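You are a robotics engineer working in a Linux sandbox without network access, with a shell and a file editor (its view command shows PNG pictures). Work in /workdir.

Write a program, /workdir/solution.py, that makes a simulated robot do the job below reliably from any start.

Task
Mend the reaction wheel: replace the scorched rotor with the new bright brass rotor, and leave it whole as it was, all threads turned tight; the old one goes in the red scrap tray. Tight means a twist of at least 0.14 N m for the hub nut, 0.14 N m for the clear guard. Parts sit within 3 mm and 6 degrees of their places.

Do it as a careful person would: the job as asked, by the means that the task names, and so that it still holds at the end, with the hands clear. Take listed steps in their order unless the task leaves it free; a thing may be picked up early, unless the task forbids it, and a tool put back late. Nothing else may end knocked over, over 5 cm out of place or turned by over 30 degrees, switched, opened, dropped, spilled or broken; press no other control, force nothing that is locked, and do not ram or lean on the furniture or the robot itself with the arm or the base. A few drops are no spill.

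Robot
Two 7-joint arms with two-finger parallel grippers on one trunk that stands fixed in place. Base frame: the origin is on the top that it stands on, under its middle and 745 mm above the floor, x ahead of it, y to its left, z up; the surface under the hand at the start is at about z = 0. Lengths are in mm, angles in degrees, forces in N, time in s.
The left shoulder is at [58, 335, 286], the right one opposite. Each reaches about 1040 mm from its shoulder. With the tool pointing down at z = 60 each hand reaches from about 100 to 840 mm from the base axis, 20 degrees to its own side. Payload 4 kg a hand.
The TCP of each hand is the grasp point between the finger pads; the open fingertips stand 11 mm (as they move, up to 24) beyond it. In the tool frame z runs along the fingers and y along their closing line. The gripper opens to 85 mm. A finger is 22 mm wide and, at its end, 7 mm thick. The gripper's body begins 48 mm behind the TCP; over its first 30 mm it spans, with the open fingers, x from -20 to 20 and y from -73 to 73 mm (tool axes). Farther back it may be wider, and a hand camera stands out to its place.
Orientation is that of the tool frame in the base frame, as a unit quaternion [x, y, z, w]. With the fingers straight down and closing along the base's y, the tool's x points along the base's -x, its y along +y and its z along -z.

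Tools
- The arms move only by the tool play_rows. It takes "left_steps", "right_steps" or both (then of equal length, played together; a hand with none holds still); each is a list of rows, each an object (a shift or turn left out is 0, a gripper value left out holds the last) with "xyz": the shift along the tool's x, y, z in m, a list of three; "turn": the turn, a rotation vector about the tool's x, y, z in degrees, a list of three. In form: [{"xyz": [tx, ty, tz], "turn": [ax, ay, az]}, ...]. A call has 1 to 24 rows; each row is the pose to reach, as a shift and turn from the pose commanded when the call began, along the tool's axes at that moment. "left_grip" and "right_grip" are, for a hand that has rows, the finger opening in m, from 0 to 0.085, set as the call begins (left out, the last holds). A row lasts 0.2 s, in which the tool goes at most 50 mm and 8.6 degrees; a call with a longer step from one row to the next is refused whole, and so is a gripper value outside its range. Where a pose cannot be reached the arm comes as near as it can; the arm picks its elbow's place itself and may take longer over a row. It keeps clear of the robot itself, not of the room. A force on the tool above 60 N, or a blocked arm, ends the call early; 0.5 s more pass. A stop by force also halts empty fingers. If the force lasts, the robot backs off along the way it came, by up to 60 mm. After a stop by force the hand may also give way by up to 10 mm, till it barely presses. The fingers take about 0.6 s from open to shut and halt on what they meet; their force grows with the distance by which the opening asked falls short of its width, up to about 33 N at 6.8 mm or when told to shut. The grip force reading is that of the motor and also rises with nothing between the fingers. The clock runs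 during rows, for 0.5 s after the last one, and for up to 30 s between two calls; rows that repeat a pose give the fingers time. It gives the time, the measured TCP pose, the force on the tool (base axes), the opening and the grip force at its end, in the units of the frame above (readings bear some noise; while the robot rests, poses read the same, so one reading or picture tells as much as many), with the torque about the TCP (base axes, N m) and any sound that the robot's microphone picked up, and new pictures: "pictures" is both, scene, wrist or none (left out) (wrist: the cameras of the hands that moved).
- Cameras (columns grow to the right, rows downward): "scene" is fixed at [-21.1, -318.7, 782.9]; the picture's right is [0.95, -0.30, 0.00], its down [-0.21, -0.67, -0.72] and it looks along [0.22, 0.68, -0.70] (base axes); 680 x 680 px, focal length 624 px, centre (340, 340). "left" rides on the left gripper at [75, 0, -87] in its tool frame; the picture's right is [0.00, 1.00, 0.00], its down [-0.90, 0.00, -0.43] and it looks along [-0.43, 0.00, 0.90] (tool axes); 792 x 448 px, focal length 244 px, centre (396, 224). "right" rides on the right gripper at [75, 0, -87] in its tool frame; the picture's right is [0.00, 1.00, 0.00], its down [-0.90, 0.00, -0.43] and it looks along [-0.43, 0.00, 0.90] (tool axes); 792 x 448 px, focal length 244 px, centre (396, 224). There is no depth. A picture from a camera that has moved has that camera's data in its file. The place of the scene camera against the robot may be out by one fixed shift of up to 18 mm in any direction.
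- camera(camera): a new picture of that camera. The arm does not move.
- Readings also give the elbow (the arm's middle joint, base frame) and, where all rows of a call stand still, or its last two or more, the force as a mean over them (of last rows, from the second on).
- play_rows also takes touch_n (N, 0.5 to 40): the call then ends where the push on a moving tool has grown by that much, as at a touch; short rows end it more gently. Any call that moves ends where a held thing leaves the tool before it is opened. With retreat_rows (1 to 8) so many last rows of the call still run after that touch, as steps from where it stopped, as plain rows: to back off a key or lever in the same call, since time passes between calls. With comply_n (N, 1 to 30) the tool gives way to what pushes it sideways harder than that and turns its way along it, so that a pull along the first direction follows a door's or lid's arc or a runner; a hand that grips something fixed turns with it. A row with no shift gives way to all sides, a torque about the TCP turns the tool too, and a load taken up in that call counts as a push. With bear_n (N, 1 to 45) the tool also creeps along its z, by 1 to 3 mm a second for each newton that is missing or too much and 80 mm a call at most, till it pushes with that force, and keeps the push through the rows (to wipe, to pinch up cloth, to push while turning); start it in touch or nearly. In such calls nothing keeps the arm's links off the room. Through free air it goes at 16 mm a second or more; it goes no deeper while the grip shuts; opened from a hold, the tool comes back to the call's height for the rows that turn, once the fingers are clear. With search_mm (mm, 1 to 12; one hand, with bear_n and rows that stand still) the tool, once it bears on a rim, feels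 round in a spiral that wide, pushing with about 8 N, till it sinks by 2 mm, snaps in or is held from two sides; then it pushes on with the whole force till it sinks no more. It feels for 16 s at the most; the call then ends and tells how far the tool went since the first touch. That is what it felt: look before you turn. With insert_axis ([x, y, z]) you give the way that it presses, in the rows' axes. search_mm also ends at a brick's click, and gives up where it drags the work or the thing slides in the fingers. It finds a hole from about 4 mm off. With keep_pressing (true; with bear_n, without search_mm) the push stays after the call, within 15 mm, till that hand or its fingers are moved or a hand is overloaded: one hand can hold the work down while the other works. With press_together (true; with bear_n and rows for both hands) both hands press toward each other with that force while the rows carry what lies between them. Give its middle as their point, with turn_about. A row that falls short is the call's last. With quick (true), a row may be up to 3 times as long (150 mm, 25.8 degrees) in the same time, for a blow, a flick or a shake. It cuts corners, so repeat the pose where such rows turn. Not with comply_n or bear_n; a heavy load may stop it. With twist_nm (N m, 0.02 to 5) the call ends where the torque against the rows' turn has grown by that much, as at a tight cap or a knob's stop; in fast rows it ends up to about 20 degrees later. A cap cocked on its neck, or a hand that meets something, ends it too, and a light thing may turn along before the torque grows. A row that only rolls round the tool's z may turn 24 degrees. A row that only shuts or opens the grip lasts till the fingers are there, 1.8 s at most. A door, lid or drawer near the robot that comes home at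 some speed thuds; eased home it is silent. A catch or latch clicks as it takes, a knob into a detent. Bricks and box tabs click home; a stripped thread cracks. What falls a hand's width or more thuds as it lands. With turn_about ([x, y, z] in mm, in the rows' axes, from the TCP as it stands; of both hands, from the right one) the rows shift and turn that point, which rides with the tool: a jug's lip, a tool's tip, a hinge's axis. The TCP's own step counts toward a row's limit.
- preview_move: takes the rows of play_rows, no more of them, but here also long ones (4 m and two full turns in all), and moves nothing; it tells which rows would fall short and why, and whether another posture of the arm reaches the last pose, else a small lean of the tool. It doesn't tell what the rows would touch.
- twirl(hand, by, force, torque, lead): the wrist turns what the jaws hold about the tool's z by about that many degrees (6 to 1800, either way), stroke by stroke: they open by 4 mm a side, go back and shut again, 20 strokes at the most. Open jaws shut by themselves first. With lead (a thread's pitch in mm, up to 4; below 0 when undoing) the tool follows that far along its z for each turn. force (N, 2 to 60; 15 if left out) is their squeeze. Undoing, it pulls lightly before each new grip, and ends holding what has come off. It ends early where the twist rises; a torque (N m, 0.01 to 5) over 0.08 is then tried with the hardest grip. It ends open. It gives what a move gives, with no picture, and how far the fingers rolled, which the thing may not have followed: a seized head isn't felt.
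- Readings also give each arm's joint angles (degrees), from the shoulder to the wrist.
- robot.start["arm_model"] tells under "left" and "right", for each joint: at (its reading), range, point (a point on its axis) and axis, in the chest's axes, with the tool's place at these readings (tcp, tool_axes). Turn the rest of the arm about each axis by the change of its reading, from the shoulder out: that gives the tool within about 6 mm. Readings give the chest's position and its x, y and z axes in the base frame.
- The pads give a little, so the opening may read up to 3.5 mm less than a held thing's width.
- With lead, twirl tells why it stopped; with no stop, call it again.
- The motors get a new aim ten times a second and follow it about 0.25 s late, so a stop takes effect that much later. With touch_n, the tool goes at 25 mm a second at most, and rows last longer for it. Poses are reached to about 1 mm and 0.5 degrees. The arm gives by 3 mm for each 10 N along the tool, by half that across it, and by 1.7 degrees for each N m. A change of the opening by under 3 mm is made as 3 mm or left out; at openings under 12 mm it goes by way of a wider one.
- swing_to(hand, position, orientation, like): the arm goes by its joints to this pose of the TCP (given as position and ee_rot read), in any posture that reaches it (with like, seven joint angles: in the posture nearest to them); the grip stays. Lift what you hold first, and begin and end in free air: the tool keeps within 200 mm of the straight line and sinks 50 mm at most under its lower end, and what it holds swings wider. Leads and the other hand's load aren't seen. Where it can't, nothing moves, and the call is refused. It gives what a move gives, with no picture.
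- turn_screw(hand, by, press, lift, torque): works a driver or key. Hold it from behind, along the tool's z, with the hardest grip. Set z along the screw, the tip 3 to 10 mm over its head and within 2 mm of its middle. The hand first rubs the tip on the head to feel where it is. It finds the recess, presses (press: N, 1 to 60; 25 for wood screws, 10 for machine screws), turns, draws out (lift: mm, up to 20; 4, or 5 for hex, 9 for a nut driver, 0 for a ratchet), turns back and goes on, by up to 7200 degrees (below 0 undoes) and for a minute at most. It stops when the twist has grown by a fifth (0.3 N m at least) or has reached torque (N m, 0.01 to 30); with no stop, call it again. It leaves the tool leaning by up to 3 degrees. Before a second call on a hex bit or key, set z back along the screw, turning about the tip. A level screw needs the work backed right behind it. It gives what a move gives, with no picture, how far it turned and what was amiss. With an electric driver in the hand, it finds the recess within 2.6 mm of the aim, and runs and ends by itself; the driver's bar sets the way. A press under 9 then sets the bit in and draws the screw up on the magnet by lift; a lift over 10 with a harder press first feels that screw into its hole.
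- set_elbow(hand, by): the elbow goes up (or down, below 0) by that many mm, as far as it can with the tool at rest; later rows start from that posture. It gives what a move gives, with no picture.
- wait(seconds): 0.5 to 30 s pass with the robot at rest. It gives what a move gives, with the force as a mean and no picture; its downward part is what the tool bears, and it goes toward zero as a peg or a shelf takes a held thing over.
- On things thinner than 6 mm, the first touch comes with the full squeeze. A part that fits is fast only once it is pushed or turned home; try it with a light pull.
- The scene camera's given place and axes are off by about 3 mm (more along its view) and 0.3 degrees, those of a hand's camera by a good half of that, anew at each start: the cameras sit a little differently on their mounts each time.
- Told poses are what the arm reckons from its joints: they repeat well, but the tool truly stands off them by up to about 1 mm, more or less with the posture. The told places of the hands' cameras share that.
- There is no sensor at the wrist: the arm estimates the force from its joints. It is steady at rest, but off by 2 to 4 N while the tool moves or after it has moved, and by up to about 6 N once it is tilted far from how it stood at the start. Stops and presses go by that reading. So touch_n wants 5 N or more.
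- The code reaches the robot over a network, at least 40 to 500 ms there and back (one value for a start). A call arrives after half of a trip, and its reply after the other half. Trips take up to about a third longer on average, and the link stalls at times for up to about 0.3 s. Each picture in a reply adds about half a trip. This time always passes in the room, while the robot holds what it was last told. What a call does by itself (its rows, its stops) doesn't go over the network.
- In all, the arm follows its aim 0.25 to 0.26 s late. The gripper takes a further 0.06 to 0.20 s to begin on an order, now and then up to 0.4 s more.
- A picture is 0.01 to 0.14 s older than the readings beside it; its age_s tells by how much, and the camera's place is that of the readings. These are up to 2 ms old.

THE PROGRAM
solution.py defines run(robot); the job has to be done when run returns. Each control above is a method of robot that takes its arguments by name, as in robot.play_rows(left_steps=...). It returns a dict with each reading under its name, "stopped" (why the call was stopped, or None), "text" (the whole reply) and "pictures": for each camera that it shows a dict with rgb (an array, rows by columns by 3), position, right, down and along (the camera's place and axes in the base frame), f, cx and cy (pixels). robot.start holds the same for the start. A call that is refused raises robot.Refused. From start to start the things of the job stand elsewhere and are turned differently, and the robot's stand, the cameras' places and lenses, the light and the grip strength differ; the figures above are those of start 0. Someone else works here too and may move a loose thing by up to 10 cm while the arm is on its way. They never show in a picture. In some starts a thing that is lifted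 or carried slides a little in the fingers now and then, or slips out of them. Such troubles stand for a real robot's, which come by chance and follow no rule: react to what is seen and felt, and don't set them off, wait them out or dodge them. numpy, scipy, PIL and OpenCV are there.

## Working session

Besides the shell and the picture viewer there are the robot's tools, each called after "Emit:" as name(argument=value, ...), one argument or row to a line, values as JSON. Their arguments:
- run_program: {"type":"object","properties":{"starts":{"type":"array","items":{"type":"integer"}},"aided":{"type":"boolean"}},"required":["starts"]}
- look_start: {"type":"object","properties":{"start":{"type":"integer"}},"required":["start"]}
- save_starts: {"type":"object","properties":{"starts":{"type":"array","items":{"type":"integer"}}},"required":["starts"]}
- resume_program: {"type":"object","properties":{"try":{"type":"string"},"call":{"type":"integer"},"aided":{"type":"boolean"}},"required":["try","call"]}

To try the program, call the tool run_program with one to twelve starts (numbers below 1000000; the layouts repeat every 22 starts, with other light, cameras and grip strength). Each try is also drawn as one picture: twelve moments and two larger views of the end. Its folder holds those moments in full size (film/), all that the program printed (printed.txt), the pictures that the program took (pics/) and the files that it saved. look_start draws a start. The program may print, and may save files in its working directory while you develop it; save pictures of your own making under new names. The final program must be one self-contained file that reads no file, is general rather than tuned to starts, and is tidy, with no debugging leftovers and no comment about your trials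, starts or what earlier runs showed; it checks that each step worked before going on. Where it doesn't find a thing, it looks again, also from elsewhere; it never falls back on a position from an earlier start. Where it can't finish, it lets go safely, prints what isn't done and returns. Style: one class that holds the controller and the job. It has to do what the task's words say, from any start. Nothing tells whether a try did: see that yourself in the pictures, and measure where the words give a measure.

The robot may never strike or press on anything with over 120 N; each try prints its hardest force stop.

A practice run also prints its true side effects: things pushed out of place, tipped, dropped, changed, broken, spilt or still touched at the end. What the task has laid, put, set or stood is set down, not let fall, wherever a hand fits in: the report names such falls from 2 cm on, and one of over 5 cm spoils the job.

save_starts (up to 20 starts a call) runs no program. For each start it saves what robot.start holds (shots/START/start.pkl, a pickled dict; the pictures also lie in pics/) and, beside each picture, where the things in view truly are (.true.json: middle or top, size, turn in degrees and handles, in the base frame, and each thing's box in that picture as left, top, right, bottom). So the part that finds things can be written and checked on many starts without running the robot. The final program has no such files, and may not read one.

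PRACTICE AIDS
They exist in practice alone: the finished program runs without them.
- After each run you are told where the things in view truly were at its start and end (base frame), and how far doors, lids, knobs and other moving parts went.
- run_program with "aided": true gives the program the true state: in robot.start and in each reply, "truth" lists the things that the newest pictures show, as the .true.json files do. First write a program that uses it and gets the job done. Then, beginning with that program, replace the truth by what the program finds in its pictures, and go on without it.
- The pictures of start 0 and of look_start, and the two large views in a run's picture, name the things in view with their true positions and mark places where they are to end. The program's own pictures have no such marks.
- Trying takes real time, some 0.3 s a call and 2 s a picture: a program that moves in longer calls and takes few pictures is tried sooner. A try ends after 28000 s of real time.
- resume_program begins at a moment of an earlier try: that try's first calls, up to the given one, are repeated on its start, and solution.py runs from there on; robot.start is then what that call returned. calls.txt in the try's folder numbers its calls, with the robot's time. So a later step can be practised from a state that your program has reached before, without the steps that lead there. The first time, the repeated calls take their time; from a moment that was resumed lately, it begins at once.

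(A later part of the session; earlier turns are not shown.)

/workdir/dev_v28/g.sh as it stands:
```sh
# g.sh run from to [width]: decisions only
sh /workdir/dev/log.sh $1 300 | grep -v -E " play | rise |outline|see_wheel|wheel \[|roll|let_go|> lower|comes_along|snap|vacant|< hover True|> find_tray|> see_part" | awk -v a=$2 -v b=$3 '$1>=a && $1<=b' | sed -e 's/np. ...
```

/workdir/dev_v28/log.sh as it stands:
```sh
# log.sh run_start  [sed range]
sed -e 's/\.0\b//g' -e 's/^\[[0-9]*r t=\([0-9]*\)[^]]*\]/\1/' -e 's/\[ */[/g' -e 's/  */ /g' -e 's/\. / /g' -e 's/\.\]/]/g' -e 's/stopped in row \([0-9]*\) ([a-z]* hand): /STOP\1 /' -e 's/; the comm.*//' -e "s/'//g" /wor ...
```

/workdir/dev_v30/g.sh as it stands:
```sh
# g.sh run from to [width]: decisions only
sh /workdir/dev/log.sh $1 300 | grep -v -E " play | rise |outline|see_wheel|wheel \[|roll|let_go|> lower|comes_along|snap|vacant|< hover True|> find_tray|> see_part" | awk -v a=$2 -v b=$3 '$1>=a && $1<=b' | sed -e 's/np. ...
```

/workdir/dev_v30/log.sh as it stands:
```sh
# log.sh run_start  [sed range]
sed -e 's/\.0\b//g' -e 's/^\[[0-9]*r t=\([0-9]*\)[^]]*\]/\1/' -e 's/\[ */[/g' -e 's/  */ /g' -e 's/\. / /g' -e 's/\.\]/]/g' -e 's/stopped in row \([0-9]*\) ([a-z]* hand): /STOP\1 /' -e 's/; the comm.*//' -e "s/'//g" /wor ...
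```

```bash
cd /workdir/dev; cat p_4skills.py
```

```text
    # ---------------------------------------------------------------- taking and setting down

    def lower(self, pose, force=6):
        """Go down to a pose by feel. Returns how far over it the hand touched something, or None if it didn't."""
        stop = self.shift(pose, 2.5, touch_n=force, free=False)
        return None if stop is None else self.pose[self.hand].at[2] - pose.at[2]

    def clasp(self, name, spare=SPARE):
        """Shut the fingers on a part, and check by their width that they have it.

        Their tips reach farther as they shut, so at a wide part they are sent only as far as the full force needs.
        """
        width = PARTS[name].width
        self.idle_force = self.reading("wrist_force")[2]
        if not -4 < self.grip(width - 9 if width > 40 else 0) - width < spare - 12:
            self.grip(width + spare)
            raise Trouble(f"the fingers didn't get the {name}")

    def take(self, name, foot, heading, lean=0, spare=SPARE, rise=8):
        """Come down, from so far over it, on a part whose foot is at this place, and grip it."""
        part = PARTS[name]
        pose = self.grasp_pose(name, foot, heading, lean)
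        above = self.raised(part.height - part.tip + rise, pose)
        if not self.travel(self.raised(15, above), then=pose, opening=part.width + spare):
            self.shun(pose)
            raise Trouble(f"there is no clear way to the {name}")
        self.settle(above)
        if (self.lower(pose, 8) or 0) > 2:
            self.shift(self.raised(30))
            self.shun(pose)
            raise Trouble(f"the fingers came down on something at the {name}")
        self.settle(pose)
        self.clasp(name, spare)

    def hold(self, name, foot, tilt=0):
        """Note that the fingers now carry a part that stood at this place, tilted so far in the sense of the tool's lean."""
        pose = self.pose[self.hand]
        slip = self.grasp_pose(name, foot, pose.heading, pose.lean).at - self.measured(self.hand)[0]
        self.held, self.offset, self.upright_lean = name, float(slip[:2] @ unit(pose.heading)), pose.lean - tilt

    def draw_back(self, name, spare=SPARE):
        """Open the fingers and draw them up clear of a part."""
        part, self.held = PARTS[name], None
        self.grip(part.width + spare)
        self.shift(self.raised(part.height - part.tip + 20), 10)

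    def set_down(self, foot, heading, lean, rise=OVER_TABLE, spare=SPARE):
        """Stand the held part on a level surface at this place. Returns whether the surface was found."""
        name = self.held
        pose = self.grasp_pose(name, foot, heading, lean)
        if not self.travel(self.raised(rise, pose), then=pose):
            self.shun(pose)
            return False
        self.settle(self.raised(20, pose))
        touch = self.lower(self.raised(-6, pose))
        if touch is None or touch > (16 if lean == self.upright_lean else 30):
            self.shift(self.raised(rise + 10, pose))
            self.shun(pose)
            return False
        self.shunned /= 2
        self.loose[name] = foot + [*(self.measured(self.hand)[0] - pose.at)[:2], 0]
        self.draw_back(name, spare)
        return True

    def free_spots(self, name, users):
        """Bare places on the table at which each (hand, lean) can hold a part, as (foot, pose of the first), the best first."""
        cells, room = (np.float64(field[::4, ::4]) for field in self.table)
        front = self.in_front(cells.reshape(-1, 3))
        cells, room = cells.reshape(-1, 3)[front], room.ravel()[front]
        taken = self.barred + ([] if name in (OLD, NEW) or self.relay is None else [self.relay])
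        gaps = np.min([room, self.off_things(cells + [0, 0, 2], (name,)), self.off_robot(self.hand, cells + [0, 0, 2])]
                      + [np.linalg.norm(cells[:, :2] - xy[:2], axis=1) - 30 for xy in taken], axis=0) - PARTS[name].radius
        costs = 2 * np.clip((85 if name == "guard" else 55) - gaps, 0, None)
        for end in (self.pose[self.hand].at, self.tray if name == OLD else self.wheel):
            carry = np.linspace(cells, [*end[:2], 0], 8)
            width = np.minimum(self.off_leaflet(carry), self.off_robot(self.hand, carry + [0, 0, 100])).min(0)
            costs += np.linalg.norm(carry[-1] - cells, axis=1) / 6 + 2 * np.clip(50 - width, 0, None)
        for hand, _ in users:
            reach = np.linalg.norm(cells[:, :2] - self.shoulder[hand][:2], axis=1)
            costs += np.clip(290 - reach, 0, None) + np.clip(reach - 640, 0, None)
        tried, spots = [], []
        for k in np.argsort(costs):
            if gaps[k] > 8 and len(tried) < 100 and len(spots) < 10 and all(np.linalg.norm(cells[k] - cell) > 20 for cell in tried):
                tried.append(cells[k])
                grasps = [self.grasps(hand, name, cells[k], (lean,)) for hand, lean in users]
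                if all(grasps):
                    spots.append((costs[k] + 6 * sum(found[0][0] for found in grasps), k, grasps[0][0][1]))
        return [(cells[k], pose) for _, k, pose in sorted(spots)]

    def plan_relay(self):
        """Keep a spot free on which the hands can pass a rotor on, if the working hand doesn't reach the tray or the new one."""
        errands = [(OLD, np.r_[self.tray[:2], TRAY_FLOOR])] + ([(NEW, self.loose[NEW])] if NEW in self.loose else [])
        self.relay = None
        if not all(self.grasps(self.main, name, foot, (0,)) for name, foot in errands):
            self.relay = next((foot for foot, _ in self.free_spots(OLD, [(hand, 0) for hand in HANDS])), None)

    def park(self, *takers, lean=None, spare=SPARE):
        """Set the held part down, with the tool at this lean, on a bare spot from which each (hand, lean) can take it."""
        name, lean = self.held, self.pose[self.hand].lean if lean is None else lean
        for foot, pose in self.free_spots(name, [(self.hand, lean), *takers])[:6]:
            if (self.hover(foot, pose, (OVER_TABLE, 50, 90)) and self.vacant(self.snap(), foot, PARTS[name].radius + 8)
                    and self.set_down(foot, pose.heading, lean, spare=spare)):
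                return
            self.barred.append(foot)
        raise Trouble(f"there is no free spot for the {name}")

    def fetch(self, name, hand, lean=0):
        """Get a loose part into this hand at this lean; one that lies out of that reach is first moved.

        Returns False if the part turns out to be on the shaft.
        """
        for _ in range(8):
            if name not in self.loose:
                return False
            options = [(cost + 100 * ((taker, pose.lean) != (hand, lean)) + 5 * (taker != hand), taker, pose)
                       for taker in HANDS for cost, pose in self.grasps(taker, name, self.loose[name])]
            if not options:
                raise Trouble(f"no hand can get at the {name}")
            _, taker, pose = min(options, key=lambda option: option[0])
            self.use(taker)
            if self.sight_part(name, pose):
                self.use(taker)
                self.take(name, self.loose[name], pose.heading, pose.lean)
                self.hold(name, self.loose.pop(name))
                self.shift(self.raised(OVER_TABLE), 8)
                if (taker, pose.lean) == (hand, lean):
                    return True
                self.park((hand, lean))
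        raise Trouble(f"the {name} can't be fetched")

    # ---------------------------------------------------------------- parts that have tipped over

    def come_across(self, name, point, axis, spare, worry):
        """Choose the hand and its grasp at a point of a tipped part, square to the part's axis. Returns (foot, pose)."""
        options, lying = [], abs(axis[2]) < 0.87
        tips = {max(point[2] - 9, floor) for floor in (1.5, PLATE_TOP + 4.5) if floor < point[2] + 3}
        for hand, tip in itertools.product(HANDS, tips):
            foot = np.r_[point[:2], tip - PARTS[name].tip]
            for cost, pose in self.grasps(hand, name, foot, (0, 15, -15, 30, -30, 45, LEAST_LEAN), spare):
                askew = wrap(bearing(axis) - pose.heading, 180)
                if not lying or abs(askew) <= 5:
                    pose = self.grasp_pose(name, foot, pose.heading + lying * askew, pose.lean)
                    options.append((cost + 2 * tip + abs(askew) * np.hypot(*axis[:2]) + worry(pose), hand, foot, pose))
        if not options:
            raise Trouble(f"no hand can get at the {name}")
        _, hand, foot, pose = min(options, key=lambda option: option[0])
        self.use(hand)
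        return foot, pose

    def topple(self, name, middle, axis):
        """Push a part that has its foot in the air over onto its side, with the fingertips just under its top."""
        away = np.r_[unit(bearing(-axis)), 0]
        behind = middle - (45 * abs(axis[2]) + 16) * away + self.resting_height(name, -axis) * UP
        _, pose = self.come_across(name, behind, axis, 0, lambda pose: abs(pose.lean))
        beyond = pose._replace(at=pose.at + 85 * away)
        if not self.travel(self.raised(35, pose), then=beyond, opening=PARTS[name].width):
            self.shun(pose)
            raise Trouble(f"there is no clear way to the {name}")
        self.lower(pose)
        self.shift(beyond, 5, touch_n=10)
        self.shift(self.raised(45), 10)

    @staticmethod
    def righting(axis, pose):
        """A part's tilt in the sense of the tool's lean, the lean that rights it best, and the tilt that is left then."""
        tilt = wrap(bearing([axis[2], -axis[:2] @ unit(pose.heading)]) + 65) - 65
        lean = np.clip(pose.lean - tilt + np.clip(tilt, -SLIGHT, SLIGHT), LEAST_LEAN, MOST_LEAN)
        return tilt, lean, abs(tilt + lean - pose.lean)

    def right(self, name, middle, axis):
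        """Take a part that lies askew or on the wheel's plate to a free spot, and turn it toward upright on the way.

        Upside down, the disc is taken by its flange; the guard has to be laid on its side to free its knob.
        """
        def worry(pose):
            tilt, lean, left = self.righting(axis, pose)
            return (pose.lean ** 2 + lean ** 2) / 60 + 6 * max(left, SLIGHT) + 999 * (name == "guard" and tilt * pose.lean < 0)

        part, flipped, spare = PARTS[name], axis[2] < -0.4, WIDE if name in ("guard", "disc") else SPARE
        self.loose[name] = middle - part.height / 2 * UP
        if name == "guard" and flipped:
            self.topple(name, middle, axis)
            return
        along = 1.5 if flipped and name == "disc" else part.tip + 6 + (10 * (1 - axis[2]) if name == "guard" else 0)
        foot, pose = self.come_across(name, middle + (along - part.height / 2) * axis, axis, spare, worry)
        self.take(name, foot, pose.heading, pose.lean, spare, part.radius)
        tilt, lean, left = self.righting(axis, pose)
        self.hold(name, foot, tilt)
        axis = self.aim[self.hand][1].inv().apply(axis)
        if np.linalg.norm(middle[:2] - self.wheel[:2]) < part.radius:
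            self.lift_off(name)
        else:
            self.shift(self.raised(OVER_TABLE - min(foot[2], 0)), 8)
        if left < 72 and self.free_spots(name, [(self.hand, lean)]):
            self.park(lean=lean, spare=spare)
        else:
            self.park((self.hand, LEAST_LEAN), spare=spare)
        self.lost_axis = self.aim[self.hand][1].apply(axis)

    # ---------------------------------------------------------------- threads

    def regrip(self, name, heading):
        """Roll the open fingers to a heading, and grip a threaded part anew."""
        self.mind_elbow()
        self.settle(self.wheel_pose(name, self.rise[name], heading), roll_step=19)
        self.clasp(name)

    def roll(self, name, by, press=0, **limits):
        """Turn the gripped part along its thread, undoing for a positive angle. Returns why it stopped, or None.

        The wheel stands loose on the table: the hand presses it down, by so many mm, to keep it from turning along.
        """
        part = PARTS[name]
        pose = self.pose[self.hand] = self.raised(-press)
        goal = self.raised(part.pitch * by / 360 + (0 if press else 0.4), pose._replace(heading=pose.heading + by))
        stop = self.shift(goal, roll_step=11 if abs(by) > 40 else abs(by) / 7, free=False, **limits)
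        turned = by / 2 + wrap(self.pose[self.hand].heading - pose.heading - by / 2)
        self.rise[name] = float(np.clip(self.rise[name] + part.pitch * turned / 360, 0, part.thread))
        return stop

    def let_go(self, name):
        """Open the fingers. Returns the tightening twist that the part held against them."""
        twist = self.reading("wrist_torque")[2]
        self.grip(PARTS[name].width + SPARE)
        return twist - self.reading("wrist_torque")[2]

    def comes_along(self):
        """Pull lightly at what the fingers grip. Returns whether it follows without the wheel; if not, the hand goes back."""
        pose = self.raised(self.reading("position")[2] - self.pose[self.hand].at[2])
        loads = []
        for by in (3, 6):
            self.shift(self.raised(by, pose), 2, free=False)
            loads.append(self.idle_force - self.reading("wrist_force")[2])
            if self.reading("position")[2] < pose.at[2] + by - 1.5 or np.mean(loads) > HEAVY:
                self.shift(pose, 2, free=False)
                return False
        return True

    def unscrew(self, name):
        """Undo the gripped part, stroke by stroke, till it is free in the fingers."""
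        part, (low, high) = PARTS[name], self.span
        self.tight.discard(name)
        if self.rise[name] == part.thread and self.comes_along():
            return
        stiff = True
        for stroke in range(12 + int(360 * part.thread / part.pitch / (high - low))):
            if stroke:
                self.regrip(name, low)
            before = self.rise[name]
            self.roll(name, *((38, PRESS) if stiff else (high - low, 0)))
            if self.rise[name] == part.thread and self.comes_along():
                return
            was_stiff, stiff = stiff, self.let_go(name) < -TIGHT / 1.5
            if was_stiff and stiff:
                self.rise[name] = before
        raise Trouble(f"the {name} doesn't come off")

    def start_thread(self, name):
        """Set the held part on its thread."""
        self.bring_over_shaft(name, self.span[1])
        touch = self.lower(self.wheel_pose(name, PARTS[name].thread - 7, self.span[1]))
        if name == "nut" and (touch or 0) < 2:
            self.lift_off(name)
            self.park((self.hand, LEAST_LEAN))
            self.lost = name
            self.right(name, self.loose[name] + PARTS[name].height / 2 * UP, -UP)
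            raise Trouble("the nut was upside down")
        if touch is None or touch > 7 + 10:
            raise Trouble(f"the {name} didn't meet its thread")
        self.mounted(name)

    def tighten(self, name):
        """Turn the gripped part home: in long strokes along its thread, then in short ones till it holds the twist.

        The twist is judged after short moves alone, since the arm's own friction blurs it after long ones.
        """
        part, (low, high) = PARTS[name], self.span
        if self.rise[name] == part.thread:
            self.roll(name, low - high, PRESS / 2)
            if self.comes_along():
                self.unmounted(name)
                raise Trouble(f"the {name} didn't catch its thread")
        self.let_go(name)
        twists = []
        for stroke in range(24 + int(360 * part.thread / part.pitch / (high - low))):
            by = np.clip((360 * self.rise[name] / part.pitch - 40) // 30 * 30, 23, high - low)
            heading = self.pose[self.hand].heading
            self.regrip(name, heading if heading - by - 6 > low else high)
            stop = self.roll(name, -by, PRESS, twist_nm=TWIST_LIMIT)
            if stop:
                self.roll(name, -STRAIN[name], PRESS)
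            twist = self.let_go(name)
            twists.append(twist if stop or by < 40 else 0)
            if sum(twist for twist in twists[-4:] if twist > TIGHT) > 2 * TIGHT:
                break
        else:
            raise Trouble(f"the {name} doesn't get tight")
        if self.rise[name] > 1.2 * part.pitch:
            self.take_off(name)
            raise Trouble(f"the {name} jammed on its thread")
        self.tight.add(name)
        self.rise[name] = 0.0
        self.draw_back(name)

    # ---------------------------------------------------------------- the shaft

    def mounted(self, name):
        """Note that a part is now on the wheel; a threaded one stands at the start of its thread."""
        self.held = None
        self.loose.pop(name, None)
        self.stack.append(name)
        if PARTS[name].thread:
            self.rise[name] = PARTS[name].thread

    def unmounted(self, name):
        """Note that the topmost part of the wheel is now free in the fingers."""
        self.stack.remove(name)
        self.hold(name, np.array([*self.wheel[:2], 0]))

    def take_mounted(self, name, heading):
        """Grip the topmost part of the wheel. If that fails, the work on the wheel has to be planned anew."""
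        self.sight_wheel(OVER_WHEEL, heading)
        self.planned = False
        self.take(name, np.array([*self.wheel[:2], PARTS[name].seat + self.rise.get(name, 0)]), heading)
        self.planned = True

    def feel_on_shaft(self, name):
        """Grip where a lost part would sit on the wheel. Returns whether it is there."""
        last = self.loose[name]
        self.mounted(name)
        try:
            if not self.planned:
                self.plan_work()
            self.take_mounted(name, np.mean(self.span))
            self.lost = None
        except Trouble:
            self.stack.remove(name)
            self.loose[name] = last
        self.draw_back(name)
        return name in self.stack

    def square_to_plate(self, heading):
        """The working heading near this one at which two of the plate's screws lie in front of the camera."""
        low, high = self.span
        heading = min(max(heading, low + 44), high - 44)
        return float(np.clip(heading + wrap(self.wheel[2] - heading, 90), low, high))

    def bring_over_shaft(self, name, heading):
        """Bring the held part onto the wheel's axis, a little over the start of its thread or the shaft's end."""
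        part = PARTS[name]
        self.sight_wheel(self.wheel_pose(name, OVER_SHAFT - part.seat, heading).at[2], self.square_to_plate(heading))
        self.settle(self.wheel_pose(name, part.thread + 13 if part.thread else OVER_SHAFT - part.seat, heading), 10)

    def feel_for_hole(self):
        """Bear on the shaft's end and feel round till the held part slips over it."""
        at, turn = self.aim[self.hand]
        self.play(np.array([at, at]), Rotation.concatenate([turn, turn]), free=False, bear_n=10, search_mm=3)
        self.aim[self.hand] = self.measured(self.hand)
        self.resync()

    def slide_on(self, name):
        """Put the held part on the shaft, and let it down to its seat."""
        heading = self.square_to_plate(np.mean(self.span))
        self.bring_over_shaft(name, heading)
        seated = self.wheel_pose(name, 0, heading)
        self.lower(self.raised(-7, seated))
        if self.reading("position")[2] > seated.at[2] + 10:
            self.feel_for_hole()
        if not -6 < self.reading("position")[2] - seated.at[2] < 10:
            raise Trouble(f"the {name} doesn't go on the shaft")
        self.mounted(name)
        self.draw_back(name)

    def lift_off(self, name):
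        """Draw the held part up till it is clear of the shaft."""
        rise = self.wheel_pose(name, OVER_SHAFT - PARTS[name].seat, 0).at[2] - self.pose[self.hand].at[2]
        self.shift(self.raised(max(rise, 0)), max(rise / 12, 2.5), free=False)

    def take_off(self, name):
        """Take the topmost part off the wheel."""
        self.take_mounted(name, self.span[0] if PARTS[name].thread else np.mean(self.span))
        if PARTS[name].thread:
            self.unscrew(name)
        self.unmounted(name)
        self.lift_off(name)
```

```bash
cd /workdir; sh dev/g.sh 035_start157 540 646 230 70; sed -n 140,222p dev/p_1motion.py
```

```text
        share = np.clip((points - one) @ line / (line @ line), 0, 1)
        return np.linalg.norm(points - one - share[..., None] * line, axis=-1)

    def off_robot(self, hand, points):
        """The distance from points to the mast and to the other arm at rest."""
        x, y, z = np.moveaxis(points, -1, 0)
        other = HANDS[hand == "left"]
        shoulder = self.shoulder[other]
        rest = self.rest_pose(other).at
        wrist = rest + [0, 0, HAND]
        elbow = self.elbows(other, wrist[None])[0]
        return np.min([
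            self.outside(np.hypot(x, y) - 51, z - 50),
            self.outside(np.hypot(x, y) - 42, z - 90),
            self.outside(abs(x + 25) - 98, abs(y) - 29, abs(z - 99) - 10),
            self.outside(np.hypot(x + 85, y) - 37, abs(z - 108) - 19),
            self.off_line(points, (-3, 0, 100), (-200, 0, 900)) - 22,
            self.off_line(points, shoulder * [1, 1, 0], shoulder) - 49,
            self.off_line(points, shoulder - [0, 0, 25], elbow) - 62,
            self.off_line(points, elbow, wrist) - 60,
            self.off_line(points, wrist, rest) - 85], axis=0)

    def solids(self):
        """The radius and top of each round thing on the wheel's axis."""
        parts = [(PARTS[name].radius, PARTS[name].seat + self.rise.get(name, 0) + PARTS[name].height) for name in self.stack]
        return [(41, 22), (22, 30), (5, SHAFT_TOP)] + parts

    def support(self, name, xy):
        """The height of what a loose part would lie on at this place."""
        x, y = local(xy, self.wheel)
        if self.outside(abs(x) - 60, abs(y) - 60) < PARTS[name].radius - 2:
            return PLATE_TOP
        x, y = local(xy, self.tray)
        return TRAY_FLOOR if abs(x) < 63 and abs(y) < 48 else 0

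    def off_leaflet(self, points):
        z = points[..., 2]
        if self.leaflet is None:
            return np.full(z.shape, 999.0)
        x, y = local(points, self.leaflet)
        face = np.stack([-y, z], -1) @ unit(LEAFLET_LEAN)
        return self.outside(abs(x) - LEAFLET_HALF, np.maximum(face, y - LEAFLET_FOOT), z - LEAFLET_RISE) - 12

    def in_front(self, places):
        """Whether places lie on the front part of the table, away from the wall behind the leaflet."""
        depth = 0 if self.leaflet is None else local(places, self.leaflet)[1]
        return (self.bare(places[..., :2]) > 0) & (depth < LEAFLET_FOOT)

    def room_for(self, name, points):
        """Whether the middle of a lost part could be at these points: on the table, and in no known thing."""
        gaps = [self.off_things(points, (name,))] + [self.off_robot(hand, points) - PARTS[name].radius / 2 for hand in HANDS]
        return self.in_front(points) & (np.min(gaps, axis=0) > 0)

    def off_things(self, points, skip=()):
        """The distance from points to the things on the table, but for those to skip."""
        z = points[..., 2]
        gaps = [self.off_leaflet(points)]
        if self.tray is not None and "tray" not in skip:
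            x, y = local(points, self.tray)
            gaps.append(self.outside(abs(self.outside(abs(x) - 63, abs(y) - 48)) - 3, z - 30))
        if self.wheel is not None and "wheel" not in skip:
            x, y = local(points, self.wheel)
            gaps.append(self.outside(abs(x) - 60, abs(y) - 60, z - PLATE_TOP - 2))
            gaps += [self.outside(np.hypot(x, y) - radius, z - top) for radius, top in self.solids()]
        for name, foot in self.loose.items():
            if name not in skip and name != self.held:
                out = np.linalg.norm(points[..., :2] - foot[:2], axis=-1)
                gaps.append(self.outside(out - PARTS[name].radius, z - foot[2] - PARTS[name].height))
        return np.min(gaps, axis=0)

    def clearance(self, hand, polar, opening, load=None, skip=()):
        """For each polar pose: the least gap around the arm and its load, and the tilt that the pose needs."""
        places, turns, tilt = self.tool_poses(hand, polar)
        balls = self.hand_balls(opening)
        if load:
            rim = self.around_load(PARTS[load].radius - 6, [6])
            balls = np.r_[balls, [(*point, 6) for point in (*rim, rim.mean(0))]]
        points = places[:, None] + np.einsum("nij,kj->nki", turns.as_matrix(), balls[:, :3])
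        shoulder = self.shoulder[hand]
        own = self.off_line(points, shoulder * [1, 1, 0], shoulder) - 60
        gaps = np.min([self.off_robot(hand, points), self.off_things(points, skip), own], axis=0) - balls[:, 3]
        wrists = places - HAND * turns.apply([0, 0, 1])
        elbows = self.elbows(hand, wrists)
```

```bash
cd /workdir; cat dev/g.sh; grep -n 'el=\[' runs/035_start157/log.txt | awk -F'[][]' '1' | tail -45 | cut -c1-210
```

```text
# g.sh run from to [width]: decisions only
sh /workdir/dev/log.sh $1 300 | grep -v -E " play | rise |outline|see_wheel|wheel \[|roll|let_go|> lower|comes_along|snap|vacant|< hover True|> find_tray|> see_part" | awk -v a=$2 -v b=$3 '$1>=a && $1<=b' | sed -e 's/np.float64//g' | cut -c1-${4:-120} | head -${5:-60}
162:[422r t=196.9]    play 20 {'opening': 85} r p=[118.4  72.8 150.2] h=11 F=[-1.3  0.8  0.3] Tz=0.11 w=84.8 el=[  47 -152  667]  
175:[460r t=207.4]    play 7 {'opening': 62} r p=[158.4 143.9 132.7] h=44 F=[ 0.3 -1.  -0.8] Tz=-0.04 w=62.0 el=[127 -54 596]  
176:[462r t=208.3]    play 1  r p=[158.4 143.8 116.4] h=44 F=[ 0.3  0.3 -1.1] Tz=0.08 w=62.0 el=[126 -46 590]  
178:[469r t=213.9]    play 24 {'touch_n': 8} r p=[158.1 144.5  57.8] h=44 F=[-0.5  0.5  2.2] Tz=0.16 w=62.0 el=[133 -23 564]  
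179:[470r t=214.8]    play 1  r p=[158.1 144.5  57.8] h=44 F=[-0.5  0.5  2.3] Tz=0.17 w=62.0 el=[133 -23 564]  
180:[473r t=216.3]    play 2 {'opening': 0} r p=[158.3 144.6  58.1] h=44 F=[-0.6  0.3  1.8] Tz=0.17 w=34.0 el=[133 -23 564]  
181:[478r t=219.0]    play 10  r p=[157.9 144.3 121.2] h=44 F=[ 0.9 -0.2 -3. ] Tz=-0.02 w=34.0 el=[128 -48 591]  
184:[491r t=225.6]    play 24  r p=[206.6 186.6 144. ] h=168 F=[ 1.4 -2.3 -2.7] Tz=-0.28 w=34.0 el=[ 450 -180  337]  
185:[497r t=229.0] elbow [ 22  83 -84] [ 43  58 -14] r p=[206.6 186.4 143.9] h=168 F=[ 1.3 -2.5 -2.5] Tz=-0.26 w=34.0 el=[325 -90 508] 
191:[516r t=235.3]    play 17  r p=[167.2 180.4 117.3] h=78 F=[-0.3 -0.8 -3. ] Tz=0.1 w=34.0 el=[ 76 -67 614]  
192:[519r t=236.2]    play 1  r p=[167.3 181.4 114. ] h=78 F=[-0.8 -0.5 -2.7] Tz=0.03 w=34.0 el=[ 70 -61 610]  
194:[523r t=238.1]    play 11 {'touch_n': 6} r p=[167.8 181.2 107.4] h=78 F=[-0.6 -0.4 -1.8] Tz=0.02 w=34.0 el=[ 46 -47 596] stopped in row 6 (right hand): the force on the tool changed by as much as was asked;
196:[525r t=239.3]    play 2 {'opening': 62} r p=[167.8 181.2 107.3] h=78 F=[-0.7  0.  -2.3] Tz=0.03 w=62.5 el=[ 46 -47 596]  
197:[528r t=241.2]    play 6  r p=[167.5 180.7 142.1] h=78 F=[-0.5 -1.3 -3.9] Tz=-0.13 w=62.5 el=[ 11 -81 621]  
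203:[533r t=245.3]    play 9 {'opening': 85} r p=[154.6 120.2 150.3] h=78 F=[-0.4  1.7 -0.2] Tz=0.1 w=85.2 el=[ 237 -138  616]  
204:[535r t=247.1] elbow [ 48  38 -47] [ 64  32 -21] r p=[154.8 120.6 149.6] h=78 F=[-0.3  0.4 -1. ] Tz=0.0 w=85.2 el=[ 162 -133  644] 
219:[540r t=249.3]    play 2 {'opening': 85} r p=[127.6  69.5 155.3] h=80 F=[ 1.7  1.9 -0.9] Tz=-0.01 w=85.2 el=[ 173 -172  658]  
230:[544r t=251.4]    play 2 {'opening': 48} r p=[140.5 143.5 131.2] h=80 F=[ 0.3 -0.6 -0.6] Tz=0.06 w=48.5 el=[ 234 -110  599]  
231:[547r t=253.4] elbow [ 53  42 -45] [ 72  34 -12] r p=[140.1 143.  131.4] h=80 F=[ 0.5 -0.7 -1.6] Tz=0.0 w=48.5 el=[ 138 -105  633] 
232:[548r t=254.3]    play 1  r p=[139.7 142.6 116.9] h=80 F=[ 0.9 -0.5 -1.1] Tz=0.14 w=48.5 el=[148 -98 626]  
234:[552r t=257.0]    play 10 {'touch_n': 8} r p=[139.9 142.6  94.8] h=80 F=[ 0.4  0.3 -0.2] Tz=0.16 w=48.5 el=[202 -92 602]  
235:[553r t=257.9]    play 1  r p=[139.9 142.7  94.9] h=80 F=[ 0.4  0.3 -0.2] Tz=0.16 w=48.5 el=[202 -92 602]  
236:[555r t=259.2]    play 2 {'opening': 0} r p=[139.7 142.7  95. ] h=80 F=[ 0.  -0.5  0. ] Tz=0.17 w=33.5 el=[202 -92 602]  
237:[558r t=261.1]    play 6  r p=[140.5 143.2 118.9] h=80 F=[-0.1  0.9 -3.3] Tz=0.03 w=33.5 el=[ 234 -105  597]  
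242:[566r t=263.4]    play 2  r p=[162.9 157.2 118.3] h=78 F=[-0.3 -0.2 -2.3] Tz=0.06 w=33.5 el=[ 243 -101  588]  
243:[570r t=265.3] elbow [ 52  44 -43] [ 68  37 -15] r p=[162.7 156.9 118.5] h=78 F=[ 0.2  0.7 -2.6] Tz=0.06 w=33.5 el=[159 -92 619] 
249:[577r t=267.7]    play 2  r p=[169.5 193.7 118.2] h=78 F=[-0.9 -0.9 -2. ] Tz=0.02 w=33.5 el=[180 -71 594]  
250:[578r t=268.6]    play 1  r p=[169.4 194.  114.6] h=78 F=[-0.5  0.  -0.8] Tz=0.15 w=33.5 el=[186 -71 593]  
251:[580r t=269.5]    play 1  r p=[170.4 193.6 115.1] h=78 F=[-0.6  0.1 -1.1] Tz=0.09 w=33.5 el=[192 -72 591]  
253:[586r t=272.5]    play 11 {'touch_n': 6} r p=[169.6 193.5  94.9] h=78 F=[-0.3 -0.7  1.1] Tz=0.09 w=33.5 el=[243 -68 560] stopped in row 11 (right hand): the force on the tool changed by as much as was asked
255:[588r t=273.7]    play 2 {'opening': 48} r p=[169.7 193.4  94.8] h=78 F=[-0.4 -0.3 -0.4] Tz=0.09 w=48.5 el=[245 -70 560]  
256:[590r t=275.6]    play 6  r p=[169.9 193.2 129.2] h=78 F=[-0.5  0.5 -1.8] Tz=-0.07 w=48.5 el=[253 -83 567]  
259:[596r t=279.3]    play 12 {'opening': 85} r p=[248.9 317.  134.5] h=4 F=[-0.9  0.6 -0.8] Tz=0.1 w=85.2 el=[225   6 478]  
265:[600r t=281.6]    play 1 {'opening': 37} r p=[249.2 318.  118.5] h=4 F=[ 0.   0.2 -0.1] Tz=0.03 w=37.5 el=[225   8 473]  
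266:[602r t=282.7]    play 1  r p=[249.2 318.4 102.4] h=4 F=[-0.8  0.6 -1.8] Tz=0.07 w=37.5 el=[229  10 468]  
268:[605r t=284.9]    play 8 {'touch_n': 8} r p=[249.2 317.7  84. ] h=4 F=[-0.4  0.1  2.3] Tz=0.19 w=37.5 el=[232  11 461]  
269:[605r t=285.8]    play 1  r p=[249.1 317.7  84.5] h=4 F=[-0.5  0.   2.3] Tz=0.21 w=37.5 el=[232  11 461]  
270:[609r t=287.3]    play 2 {'opening': 0} r p=[249.4 318.3  84.8] h=4 F=[-0.5 -0.6  2.3] Tz=0.1 w=24.0 el=[232  11 461]  
272:[617r t=290.0]    play 10  r p=[248.8 318.9  84.9] h=42 F=[-0.1  0.8  4.4] Tz=0.05 w=24.0 el=[241   9 455]  
274:[621r t=291.9]    play 2 {'opening': 37} r p=[248.7 318.9  84.8] h=42 F=[ 0.3 -0.6  0.5] Tz=0.06 w=36.8 el=[241  10 454]  
277:[623r t=293.2]    play 3  r p=[248.8 318.3  84.5] h=4 F=[-0.2 -0.3 -0.8] Tz=0.05 w=36.8 el=[228  11 465]  
278:[627r t=294.6]    play 2 {'opening': 0} r p=[249.2 318.2  84.7] h=4 F=[-0.9  0.  -0.6] Tz=0.0 w=24.0 el=[228  11 465]  
280:[640r t=299.3]    play 16  r p=[267.4 309.9 105.1] h=94 F=[ -0.6   1.7 -11.9] Tz=-0.01 w=24.0 el=[311   0 352] stopped in row 10 (right hand): the arm was blocked (upper arm on something outside); the comma
283:[643r t=300.8]    play 2 {'opening': 37} r p=[267.4 310.  106. ] h=94 F=[ 0.6  0.4 -1.1] Tz=0.02 w=36.5 el=[310   0 353]  ['the right upper arm leant on something, up to 18 N', 'hardest press of base, trunk
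286:[645r t=302.1] elbow [ 54  81 -95] [ 54  78 -86] r p=[267.2 310.2 105.6] h=94 F=[-0.4  0.1 -0.1] Tz=0.09 w=36.8 el=[308  -3 377] 
```

```bash
cd /workdir; ls runs | grep -E 'start(3|25|135|201|157|113|223)$'; for r in $(ls runs | grep -E '^03[0-9]_start135$|^028_start135$'); do echo $r; grep -n 'play.*el=\[' runs/$r/log.txt | sed -n 28,75p | cut -c1-150; done; sed -n 1,60p dev/dbg.py
```

```text
012_start3
013_start3
015_start25
018_start3
019_start3
020_start3
021_start3
025_start135
029_start157
030_start201
034_start157
035_start157


import time, pickle, traceback
np.set_printoptions(precision=1, suppress=True, linewidth=200)
ALIAS = {'wheel motor base': 'wheel', 'bright brass rotor': 'brass rotor', 'encoder disc': 'disc', 'hub nut': 'nut', 'clear guard': 'guard', 'scrap': 'tray', 'scorched rotor': 'scorched rotor'}
class Dbg(Mender):
    t0 = time.time(); T = {}; n = 0
    def log(self, *a):
        with open('log.txt', 'a') as f: print(f"[{time.time()-self.t0:.0f}r t={self.now['time']}]", *a, file=f)
    def say(self, *a):
        print(f"[t={self.now['time']:.0f}]", *a, flush=True); self.log('##', *a)
    def state(self):
        return (f"{self.hand[0]} p={np.array(self.reading('position'))} h={bearing(self.measured(self.hand)[1].apply([1,0,0])):.0f} F={np.array(self.reading('wrist_force'))} "
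                f"Tz={self.reading('wrist_torque')[2]} w={self.reading('gripper_width')} el={np.array(self.reading('elbow')).astype(int)}")
    def snap(self):
        r = self.robot.camera(camera=self.hand); Dbg.n += 1
        for t in r.get('truth', []):
            if t['name'] in ALIAS: self.T[ALIAS[t['name']]] = t
        st = dict(now={k: v for k, v in self.now.items() if k not in ('pictures', 'truth')}, held=self.held, hand=self.hand, mount=dict(self.mount), wheel=self.wheel, loose=dict(self.loose), tray=self.tray, truth=r.get('truth'))
        p = dict(r['pictures'][self.hand]); p['rgb'] = cv2.imencode('.png', p['rgb'])[1]
        pickle.dump({'pic': p, 'st': st}, open(f'v{Dbg.n:03d}.pkl', 'wb'))
        self.log('snap', Dbg.n, ' | '.join(f"{ALIAS[t['name']]} {t['centre']} y{t.get('yaw')}" for t in r.get('truth', []) if t['name'] in ALIAS and 'centre' in t))
        return self.view(self.hand, r['pictures'][self.hand])
    def play(self, places, turns, **k):
        try: stop = super().play(places, turns, **k)
        except Dropped: self.log('   DROP', self.state(), self.now['text'][-300:]); raise
        snd = [l for l in self.now['text'].split('\n') if not l.startswith(('time', 'left', 'right', 'chest', 'stopped in', 'stops so far'))and l]
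        self.log('   play', len(places), {a: b for a, b in k.items() if b is not None and a != 'free'} or '', self.state(), (stop or '')[:110], snd or '')
        return stop
    def mind_elbow(self):
        t, q = self.now['time'], self.reading('joint angles'); super().mind_elbow()
        if self.now['time'] != t: self.log('elbow', np.int32(q[:3]), np.int32(self.reading('joint angles')[:3]), self.state(), self.now['stopped'] or '')
    def reachable(self, way):
        pm, box = self.robot.preview_move, []
        class R:
            Refused = self.robot.Refused
            def preview_move(s, **k): r = pm(**k); box.append(r['text']); return r
        robot, self.robot = self.robot, R()
        try: ok = super().reachable(way)
        finally: self.robot = robot
        if not ok and self.now['time'] != getattr(self, 'nr', 0): self.nr = self.now['time']; self.log('not reachable', way[-1], np.int32(self.reading('joint angles')), box[-1][:260].replace('\n', ' '))
        return ok
def wrapped(name, loud):
    def f(self, *a, **k):
        short = lambda v: v if isinstance(v, (str, bool, type(None))) else (np.round(v, 2 if np.size(v) == 1 else 1) if isinstance(v, (float, np.ndarray)) and np.size(v) < 7 else (f'({v.at},{v.heading:.0f},{v.lean})' if isinstance(v, Pose) else (tuple(map(short, v)) if isinstance(v, tuple) and not isinstance(v, View) else (v if isinstance(v, int) else '.'))))
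        (self.say if loud else self.log)('>', name, *map(short, a))
        r = getattr(Mender, name)(self, *a, **k)
        if r is not None: self.log('<', name, short(r))
        if name in ('see_wheel', 'plan_work'): self.log('  wheel', self.wheel, 'mount', self.mount[self.hand].round(2).tolist(), 'span', self.span)
        if name == 'let_go': self.log('  rise', {k: round(v * 360 / PARTS[k].pitch) for k, v in self.rise.items()})
        if name == 'survey': self.log('  found', self.wheel, self.tray, self.loose, self.leaflet)
        return r
    return f
for name in 'search right topple find_lie come_across take_off scrap start_thread slide_on seek recover feel_for_hole'.split(): setattr(Dbg, name, wrapped(name, False))
for name in 'survey plan_work square_up shun see_wheel see_part sight_part sight_tray hover fetch park take set_down lower comes_along let_go roll vacant outline tighten feel_on_shaft find_tray detours plan_relay'.split(): setattr(Dbg, name, wrapped(name, False))

def run(robot):
    d = Dbg(robot)
    try: d.mend()
    except Exception as e: d.say('FAILED', traceback.format_exc()[-700:])
```

View /workdir/runs/035_start157/film/011.png

```text
The path /workdir/runs/035_start157/film/011.png does not exist. Please provide a valid path.
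```

```bash
cd /workdir; ls runs/035_start157 | head -8; ls runs/035_start157/film; for r in 029_start157 025_start135; do echo $r; grep -n 'play.*el=\[' runs/$r/log.txt | sed -n 20,62p | cut -c1-130; done
```

```text
calls.txt
film
film.png
log.txt
pics
printed.txt
solution.py
v001.pkl
00_0s.png
01_21s.png
02_42s.png
03_57s.png
04_76s.png
05_96s.png
06_119s.png
07_149s.png
08_184s.png
09_219s.png
10_262s.png
11_302s.png
029_start157
50:[121r t=74.4]    play 16  r p=[245.6 318.5 107.3] h=154 F=[-2.7 -0.2  0. ] Tz=0.02 w=33.5 el=[204  13 481]  
52:[123r t=75.7]    play 2 {'opening': 48} r p=[248.2 318.  107.8] h=154 F=[ 0.2 -0.8  0.5] Tz=0.04 w=48.8 el=[204  13 481]  
55:[127r t=78.9]    play 10  r p=[247.9 318.2 107.9] h=4 F=[-0.3 -1.3 -0.5] Tz=0.01 w=48.8 el=[ 89  50 464]  
56:[129r t=80.4]    play 2 {'opening': 0} r p=[248.2 317.9 107.7] h=4 F=[-0.2 -1.  -0.3] Tz=0.0 w=33.5 el=[ 88  49 463]  
58:[140r t=84.3]    play 16  r p=[245.3 318.4 108.3] h=154 F=[-5.2  0.1 -0.8] Tz=-0.07 w=33.5 el=[127  35 482]  
60:[143r t=86.1]    play 2 {'opening': 48} r p=[245.4 318.3 108.2] h=155 F=[-1.7  1.1 -1.3] Tz=-0.05 w=48.5 el=[128  34 483]  
63:[147r t=89.6]    play 10  r p=[247.5 317.8 108.1] h=4 F=[ 0.3 -1.  -0.4] Tz=0.01 w=48.5 el=[ 83  53 458]  
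64:[148r t=90.5]    play 1  r p=[247.7 317.9 108.5] h=4 F=[ 0.3 -1.  -0.6] Tz=0.01 w=48.5 el=[ 83  53 458]  
65:[151r t=92.0]    play 2 {'opening': 0} r p=[248.1 318.3 108.8] h=4 F=[ 0.2 -1.5  1.8] Tz=0.01 w=34.0 el=[ 84  53 457]  
67:[161r t=96.0]    play 16  r p=[245.5 318.6 109.3] h=154 F=[-1.9 -0.1  1.5] Tz=0.05 w=34.0 el=[125  34 484]  
69:[164r t=97.7]    play 2 {'opening': 48} r p=[245.4 318.6 109.2] h=154 F=[ 1.5  0.2 -0.4] Tz=0.12 w=47.5 el=[125  34 484]  
72:[168r t=101.1]    play 10  r p=[248.6 318.  108.5] h=4 F=[-0.3  1.5 -1.9] Tz=0.04 w=47.5 el=[ 84  53 458]  
73:[169r t=102.0]    play 1  r p=[248.4 318.1 108.5] h=4 F=[-0.2  1.4 -1.9] Tz=0.04 w=47.5 el=[ 84  53 458]  
74:[171r t=103.5]    play 2 {'opening': 0} r p=[248.5 318.  108.7] h=4 F=[-0.3  0.9 -1.6] Tz=0.02 w=34.0 el=[ 84  53 458]  
76:[181r t=107.5]    play 16  r p=[245.9 318.7 109.2] h=154 F=[-3.1 -0.3 -1.1] Tz=0.01 w=34.0 el=[121  37 482]  
78:[182r t=108.8]    play 2 {'opening': 48} r p=[248.1 318.7 109.9] h=154 F=[-0.6  0.2 -1.5] Tz=0.04 w=47.5 el=[121  37 482]  
81:[185r t=112.2]    play 10  r p=[247.7 318.6 109.2] h=4 F=[ 0.4  1.  -1.2] Tz=0.11 w=47.5 el=[ 81  54 455]  
82:[190r t=113.7]    play 2 {'opening': 0} r p=[247.6 318.2 109.3] h=4 F=[ 0.4 -0.8 -0.9] Tz=0.1 w=33.2 el=[ 81  54 455]  
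84:[199r t=117.6]    play 16  r p=[246.6 318.4 110. ] h=154 F=[-4.  -1.9 -0.8] Tz=0.1 w=33.2 el=[118  38 480]  
86:[201r t=119.1]    play 2 {'opening': 48} r p=[247.6 318.4 110.7] h=154 F=[-0.5 -0.2 -0.3] Tz=0.07 w=48.5 el=[119  37 481]  
89:[206r t=122.6]    play 10  r p=[247.7 319.  110.2] h=4 F=[-0.1  1.6 -1. ] Tz=0.03 w=48.5 el=[ 78  54 454]  
90:[207r t=123.5]    play 1  r p=[247.9 318.9 110.3] h=4 F=[-0.2  1.6 -1. ] Tz=0.03 w=48.5 el=[ 78  54 454]  
91:[208r t=124.3]    play 1  r p=[247.7 318.2 110.3] h=4 F=[ 0.1  1.6 -1.1] Tz=-0.04 w=48.5 el=[ 77  54 454]  
92:[211r t=126.1]    play 2 {'opening': 0} r p=[247.9 318.  109.8] h=4 F=[-0.2  1.  -0.9] Tz=0.07 w=34.0 el=[ 78  55 454]  
94:[219r t=130.1]    play 16  r p=[246.3 318.2 110.5] h=154 F=[-3.   3.6 -0.3] Tz=-0.03 w=34.0 el=[115  39 480]  
96:[221r t=131.5]    play 2 {'opening': 48} r p=[247.9 317.7 110.7] h=154 F=[-1.2  0.8 -0.2] Tz=0.12 w=47.5 el=[116  38 479]  
99:[224r t=135.2]    play 10  r p=[247.4 318.  110.1] h=4 F=[ 0.6  0.1 -0.6] Tz=0.06 w=47.5 el=[ 76  56 451]  
100:[225r t=136.1]    play 1  r p=[247.7 318.  110.4] h=4 F=[ 0.6  0.1 -0.6] Tz=0.05 w=47.5 el=[ 76  56 451]  
101:[227r t=137.6]    play 2 {'opening': 0} r p=[247.7 317.9 110.5] h=4 F=[ 0.5  0.  -0.6] Tz=0.04 w=34.0 el=[ 76  56 451]  
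103:[233r t=140.3]    play 10  r p=[247.6 318.3 110.6] h=42 F=[-1.3  0.4  3.1] Tz=0.0 w=34.0 el=[ 83  54 457]  
105:[235r t=142.0]    play 2 {'opening': 48} r p=[247.6 318.3 110.6] h=42 F=[ 0.5  1.2 -1.2] Tz=0.0 w=47.5 el=[ 83  54 457]  
109:[239r t=145.2]    play 3  r p=[247.9 318.4 110.8] h=4 F=[ 0.1 -0.5 -0.1] Tz=-0.03 w=47.5 el=[117  39 480]  
110:[243r t=147.0]    play 2 {'opening': 0} r p=[247.9 318.1 110.6] h=4 F=[ 0.  -0.3  0.1] Tz=-0.07 w=33.2 el=[117  39 480]  
112:[251r t=150.9]    play 16  r p=[247.  318.3 111.4] h=154 F=[-2.7  1.9 -0.1] Tz=0.07 w=33.2 el=[170  21 489]  
114:[254r t=152.2]    play 2  r p=[249.1 318.1 114.3] h=154 F=[-1.9  0.7 -0.6] Tz=0.14 w=33.2 el=[170  21 489]  
115:[257r t=153.3]    play 2  r p=[248.5 318.2 116.7] h=154 F=[-1.2  0.4 -1.7] Tz=-0.02 w=33.2 el=[169  21 490]  
117:[262r t=156.6]    play 13  r p=[247.7 318.4 174.2] h=154 F=[-0.3 -0.4 -2.1] Tz=0.03 w=33.2 el=[167  15 499]  
118:[266r t=159.1]    play 4  r p=[233.5 269.4 175.2] h=154 F=[ 0.3  0.4 -1.9] Tz=0.07 w=33.2 el=[153 -24 558]  
119:[268r t=160.6]    play 4 {'opening': 85} r p=[216.7 222.6 119.8] h=145 F=[-0.7  1.2 -1.1] Tz=0.0 w=84.8 el=[142 -41 579]  
120:[271r t=161.7]    play 2  r p=[216.9 222.7 160.1] h=145 F=[ 0.5  1.2 -1.7] Tz=-0.05 w=84.8 el=[141 -55 594]  
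122:[274r t=165.1]    play 11 {'opening': 85} r p=[196.1 151.  149.7] h=74 F=[0.2 0.7 0.5] Tz=0.06 w=84.8 el=[ 81 -87 629]  
126:[280r t=169.0]    play 11 {'opening': 85} r p=[221.1 219.4 149.2] h=144 F=[ 1.  -0.9 -0.9] Tz=0.04 w=84.8 el=[144 -54 592]  
130:[288r t=174.6]    play 20 {'opening': 85} r p=[212.5 222.1 150. ] h=4 F=[0.7 0.  0.3] Tz=0.11 w=84.8 el=[ 50 -23 573]  
025_start135
47:[127r t=68.6]    play 3  r p=[248.  319.9 107.4] h=4 F=[-2.5 -1.6 -2.5] Tz=-0.16 w=47.6 el=[155  26 486]  
48:[128r t=69.5]    play 1  r p=[247.9 319.5 106.3] h=4 F=[-1.7 -1.8 -1.6] Tz=-0.13 w=47.6 el=[155  27 486]  
49:[132r t=71.5]    play 2 {'opening': 0} r p=[248.  319.3 106.4] h=4 F=[-0.9 -1.2 -1.3] Tz=-0.06 w=33.6 el=[155  26 487]  
51:[146r t=75.6]    play 16  r p=[246.2 319.1 107.4] h=154 F=[-3.6 -2.1 -0.1] Tz=0.03 w=33.6 el=[207  13 479]  
53:[149r t=77.1]    play 2 {'opening': 48} r p=[248.3 319.4 108. ] h=154 F=[-0.4 -0.6 -0.2] Tz=-0.08 w=47.6 el=[207  14 479]  
56:[154r t=80.3]    play 10  r p=[248.2 319.  107.5] h=4 F=[-1.4 -1.4 -1.5] Tz=0.05 w=47.6 el=[ 85  53 459]  
57:[158r t=81.8]    play 2 {'opening': 0} r p=[248.3 318.6 107.3] h=4 F=[-0.9 -0.3 -1.9] Tz=0.04 w=33.3 el=[ 85  53 459]  
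59:[172r t=85.8]    play 16  r p=[246.7 319.  107.9] h=154 F=[-3.8 -2.7  0.1] Tz=-0.05 w=33.3 el=[126  36 482]  
61:[176r t=87.5]    play 2 {'opening': 48} r p=[246.7 319.  107.9] h=155 F=[-1.4 -1.1  0.2] Tz=0.07 w=48.4 el=[126  36 482]  
64:[181r t=91.0]    play 10  r p=[248.  319.1 108.3] h=4 F=[-1.6 -0.7 -1.6] Tz=-0.06 w=48.4 el=[ 83  54 457]  
65:[185r t=92.5]    play 2 {'opening': 0} r p=[247.9 318.9 108.3] h=4 F=[-1.3 -1.8 -0.8] Tz=-0.03 w=33.9 el=[ 83  54 457]  
67:[194r t=95.3]    play 10  r p=[247.7 319.3 108.4] h=42 F=[ 0.6 -3.7  2.4] Tz=-0.03 w=33.9 el=[ 94  49 466]  
69:[197r t=97.1]    play 2 {'opening': 48} r p=[247.7 319.3 108.4] h=42 F=[ 0.8 -1.5 -2. ] Tz=-0.01 w=47.6 el=[ 94  49 466]  
72:[200r t=98.5]    play 3  r p=[248.5 319.3 108.1] h=4 F=[-0.6 -1.3 -2.8] Tz=-0.03 w=47.6 el=[ 83  53 456]  
73:[201r t=99.4]    play 1  r p=[248.5 319.2 107.9] h=4 F=[-0.6 -1.3 -2.8] Tz=-0.03 w=47.6 el=[ 83  53 456]  
74:[203r t=100.3]    play 1  r p=[247.5 319.6 108. ] h=4 F=[ 0.4 -2.4 -1.3] Tz=-0.09 w=47.6 el=[ 83  53 456]  
75:[206r t=102.3]    play 2 {'opening': 0} r p=[247.6 319.  108.1] h=4 F=[-0.1 -2.1 -1.5] Tz=-0.11 w=33.9 el=[ 83  53 456]  
77:[218r t=106.2]    play 16  r p=[247.1 319.  108.6] h=154 F=[-2.2 -0.2 -1.2] Tz=0.01 w=33.9 el=[123  36 482]  
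79:[221r t=107.6]    play 2 {'opening': 48} r p=[247.8 319.2 109.2] h=154 F=[ 0.9 -1.  -1.2] Tz=0.0 w=47.6 el=[123  36 482]  
82:[225r t=111.1]    play 10  r p=[247.9 318.9 108.3] h=4 F=[-1.8 -0.6 -0.8] Tz=-0.04 w=47.6 el=[ 82  55 453]  
83:[230r t=112.9]    play 2 {'opening': 0} r p=[248.1 319.  108.6] h=4 F=[-1.7 -0.3 -0.3] Tz=-0.04 w=33.3 el=[ 82  55 453]  
85:[241r t=116.9]    play 16  r p=[247.2 319.  109.1] h=154 F=[-3.7 -0.9 -3.2] Tz=-0.1 w=33.3 el=[118  39 480]  
87:[243r t=118.4]    play 2 {'opening': 48} r p=[248.  319.2 110.1] h=154 F=[-0.4 -1.9  0. ] Tz=-0.02 w=48.4 el=[117  39 479]  
90:[248r t=121.9]    play 10  r p=[248.1 319.1 109.4] h=4 F=[-1.3 -1.2 -0.4] Tz=0.05 w=48.4 el=[ 77  55 452]  
91:[251r t=123.4]    play 2 {'opening': 0} r p=[247.6 318.7 109.9] h=4 F=[-0.3 -2.1  0.3] Tz=-0.06 w=33.6 el=[ 77  55 452]  
93:[263r t=127.5]    play 16  r p=[248.  318.6 110.6] h=154 F=[ 1.  -1.4 -1.9] Tz=-0.08 w=33.6 el=[116  39 479]  
95:[265r t=128.8]    play 2 {'opening': 48} r p=[247.6 318.9 110.5] h=154 F=[-1.8 -0.7 -1.2] Tz=0.23 w=47.6 el=[115  40 478]  
98:[269r t=132.3]    play 10  r p=[247.5 319.3 110.1] h=4 F=[-1.2 -1.6 -2.7] Tz=-0.04 w=47.6 el=[ 76  57 451]  
99:[272r t=133.8]    play 2 {'opening': 0} r p=[247.8 318.9 110.6] h=4 F=[-2.2 -3.6 -2.5] Tz=-0.08 w=33.9 el=[ 76  57 451]  
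101:[279r t=136.6]    play 10  r p=[247.6 318.9 110.8] h=42 F=[-2.4 -3.   3. ] Tz=-0.01 w=33.9 el=[ 83  53 459]  
103:[283r t=138.4]    play 2 {'opening': 48} r p=[247.6 318.8 110.7] h=42 F=[-1.6 -0.9 -1.5] Tz=-0.01 w=47.6 el=[ 83  53 459]  
107:[287r t=141.8]    play 3  r p=[247.4 318.8 110.6] h=4 F=[-0.6  1.8  0.2] Tz=-0.06 w=47.6 el=[114  39 478]  
108:[288r t=142.7]    play 1  r p=[247.5 318.9 110.4] h=4 F=[-0.2  1.5 -0.1] Tz=-0.11 w=47.6 el=[114  39 478]  
109:[291r t=144.4]    play 2 {'opening': 0} r p=[247.5 318.9 110.6] h=4 F=[-0.5  1.7  0.4] Tz=-0.12 w=33.3 el=[114  39 478]  
111:[302r t=148.3]    play 16  r p=[247.7 319.  111.2] h=154 F=[-0.1  0.3  0. ] Tz=0.04 w=33.3 el=[163  24 488]  
113:[304r t=149.8]    play 2 {'opening': 48} r p=[247.7 319.  111.2] h=154 F=[-0.3  0.5 -0.3] Tz=0.01 w=48.4 el=[163  24 488]  
116:[308r t=153.2]    play 10  r p=[247.7 319.4 110.7] h=4 F=[-1.1 -1.5 -1. ] Tz=-0.01 w=48.4 el=[ 92  49 464]  
117:[311r t=154.6]    play 2 {'opening': 0} r p=[247.6 319.2 110.7] h=4 F=[-0.3 -2.4 -1.1] Tz=0.09 w=33.6 el=[ 93  49 462]  
119:[322r t=158.5]    play 16  r p=[248.7 319.  111.5] h=154 F=[-2.4 -2.3 -1.5] Tz=0.18 w=33.6 el=[135  33 484]  
121:[324r t=159.7]    play 2  r p=[248.9 319.  114.6] h=154 F=[-1.7 -3.  -1.5] Tz=-0.12 w=33.6 el=[135  33 484]  
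122:[326r t=160.8]    play 2  r p=[248.4 318.9 117.4] h=154 F=[-0.1 -1.  -2.7] Tz=-0.05 w=33.6 el=[135  32 486]  
124:[332r t=164.1]    play 13  r p=[248.2 319.6 175.3] h=154 F=[-0.8 -0.4 -3.7] Tz=-0.12 w=33.6 el=[140  24 497]  
127:[340r t=168.8]    play 14  r p=[163.9 143.1 118.8] h=78 F=[-1.  -1.9 -1.1] Tz=0.02 w=33.6 el=[ 17 -66 611]  
```

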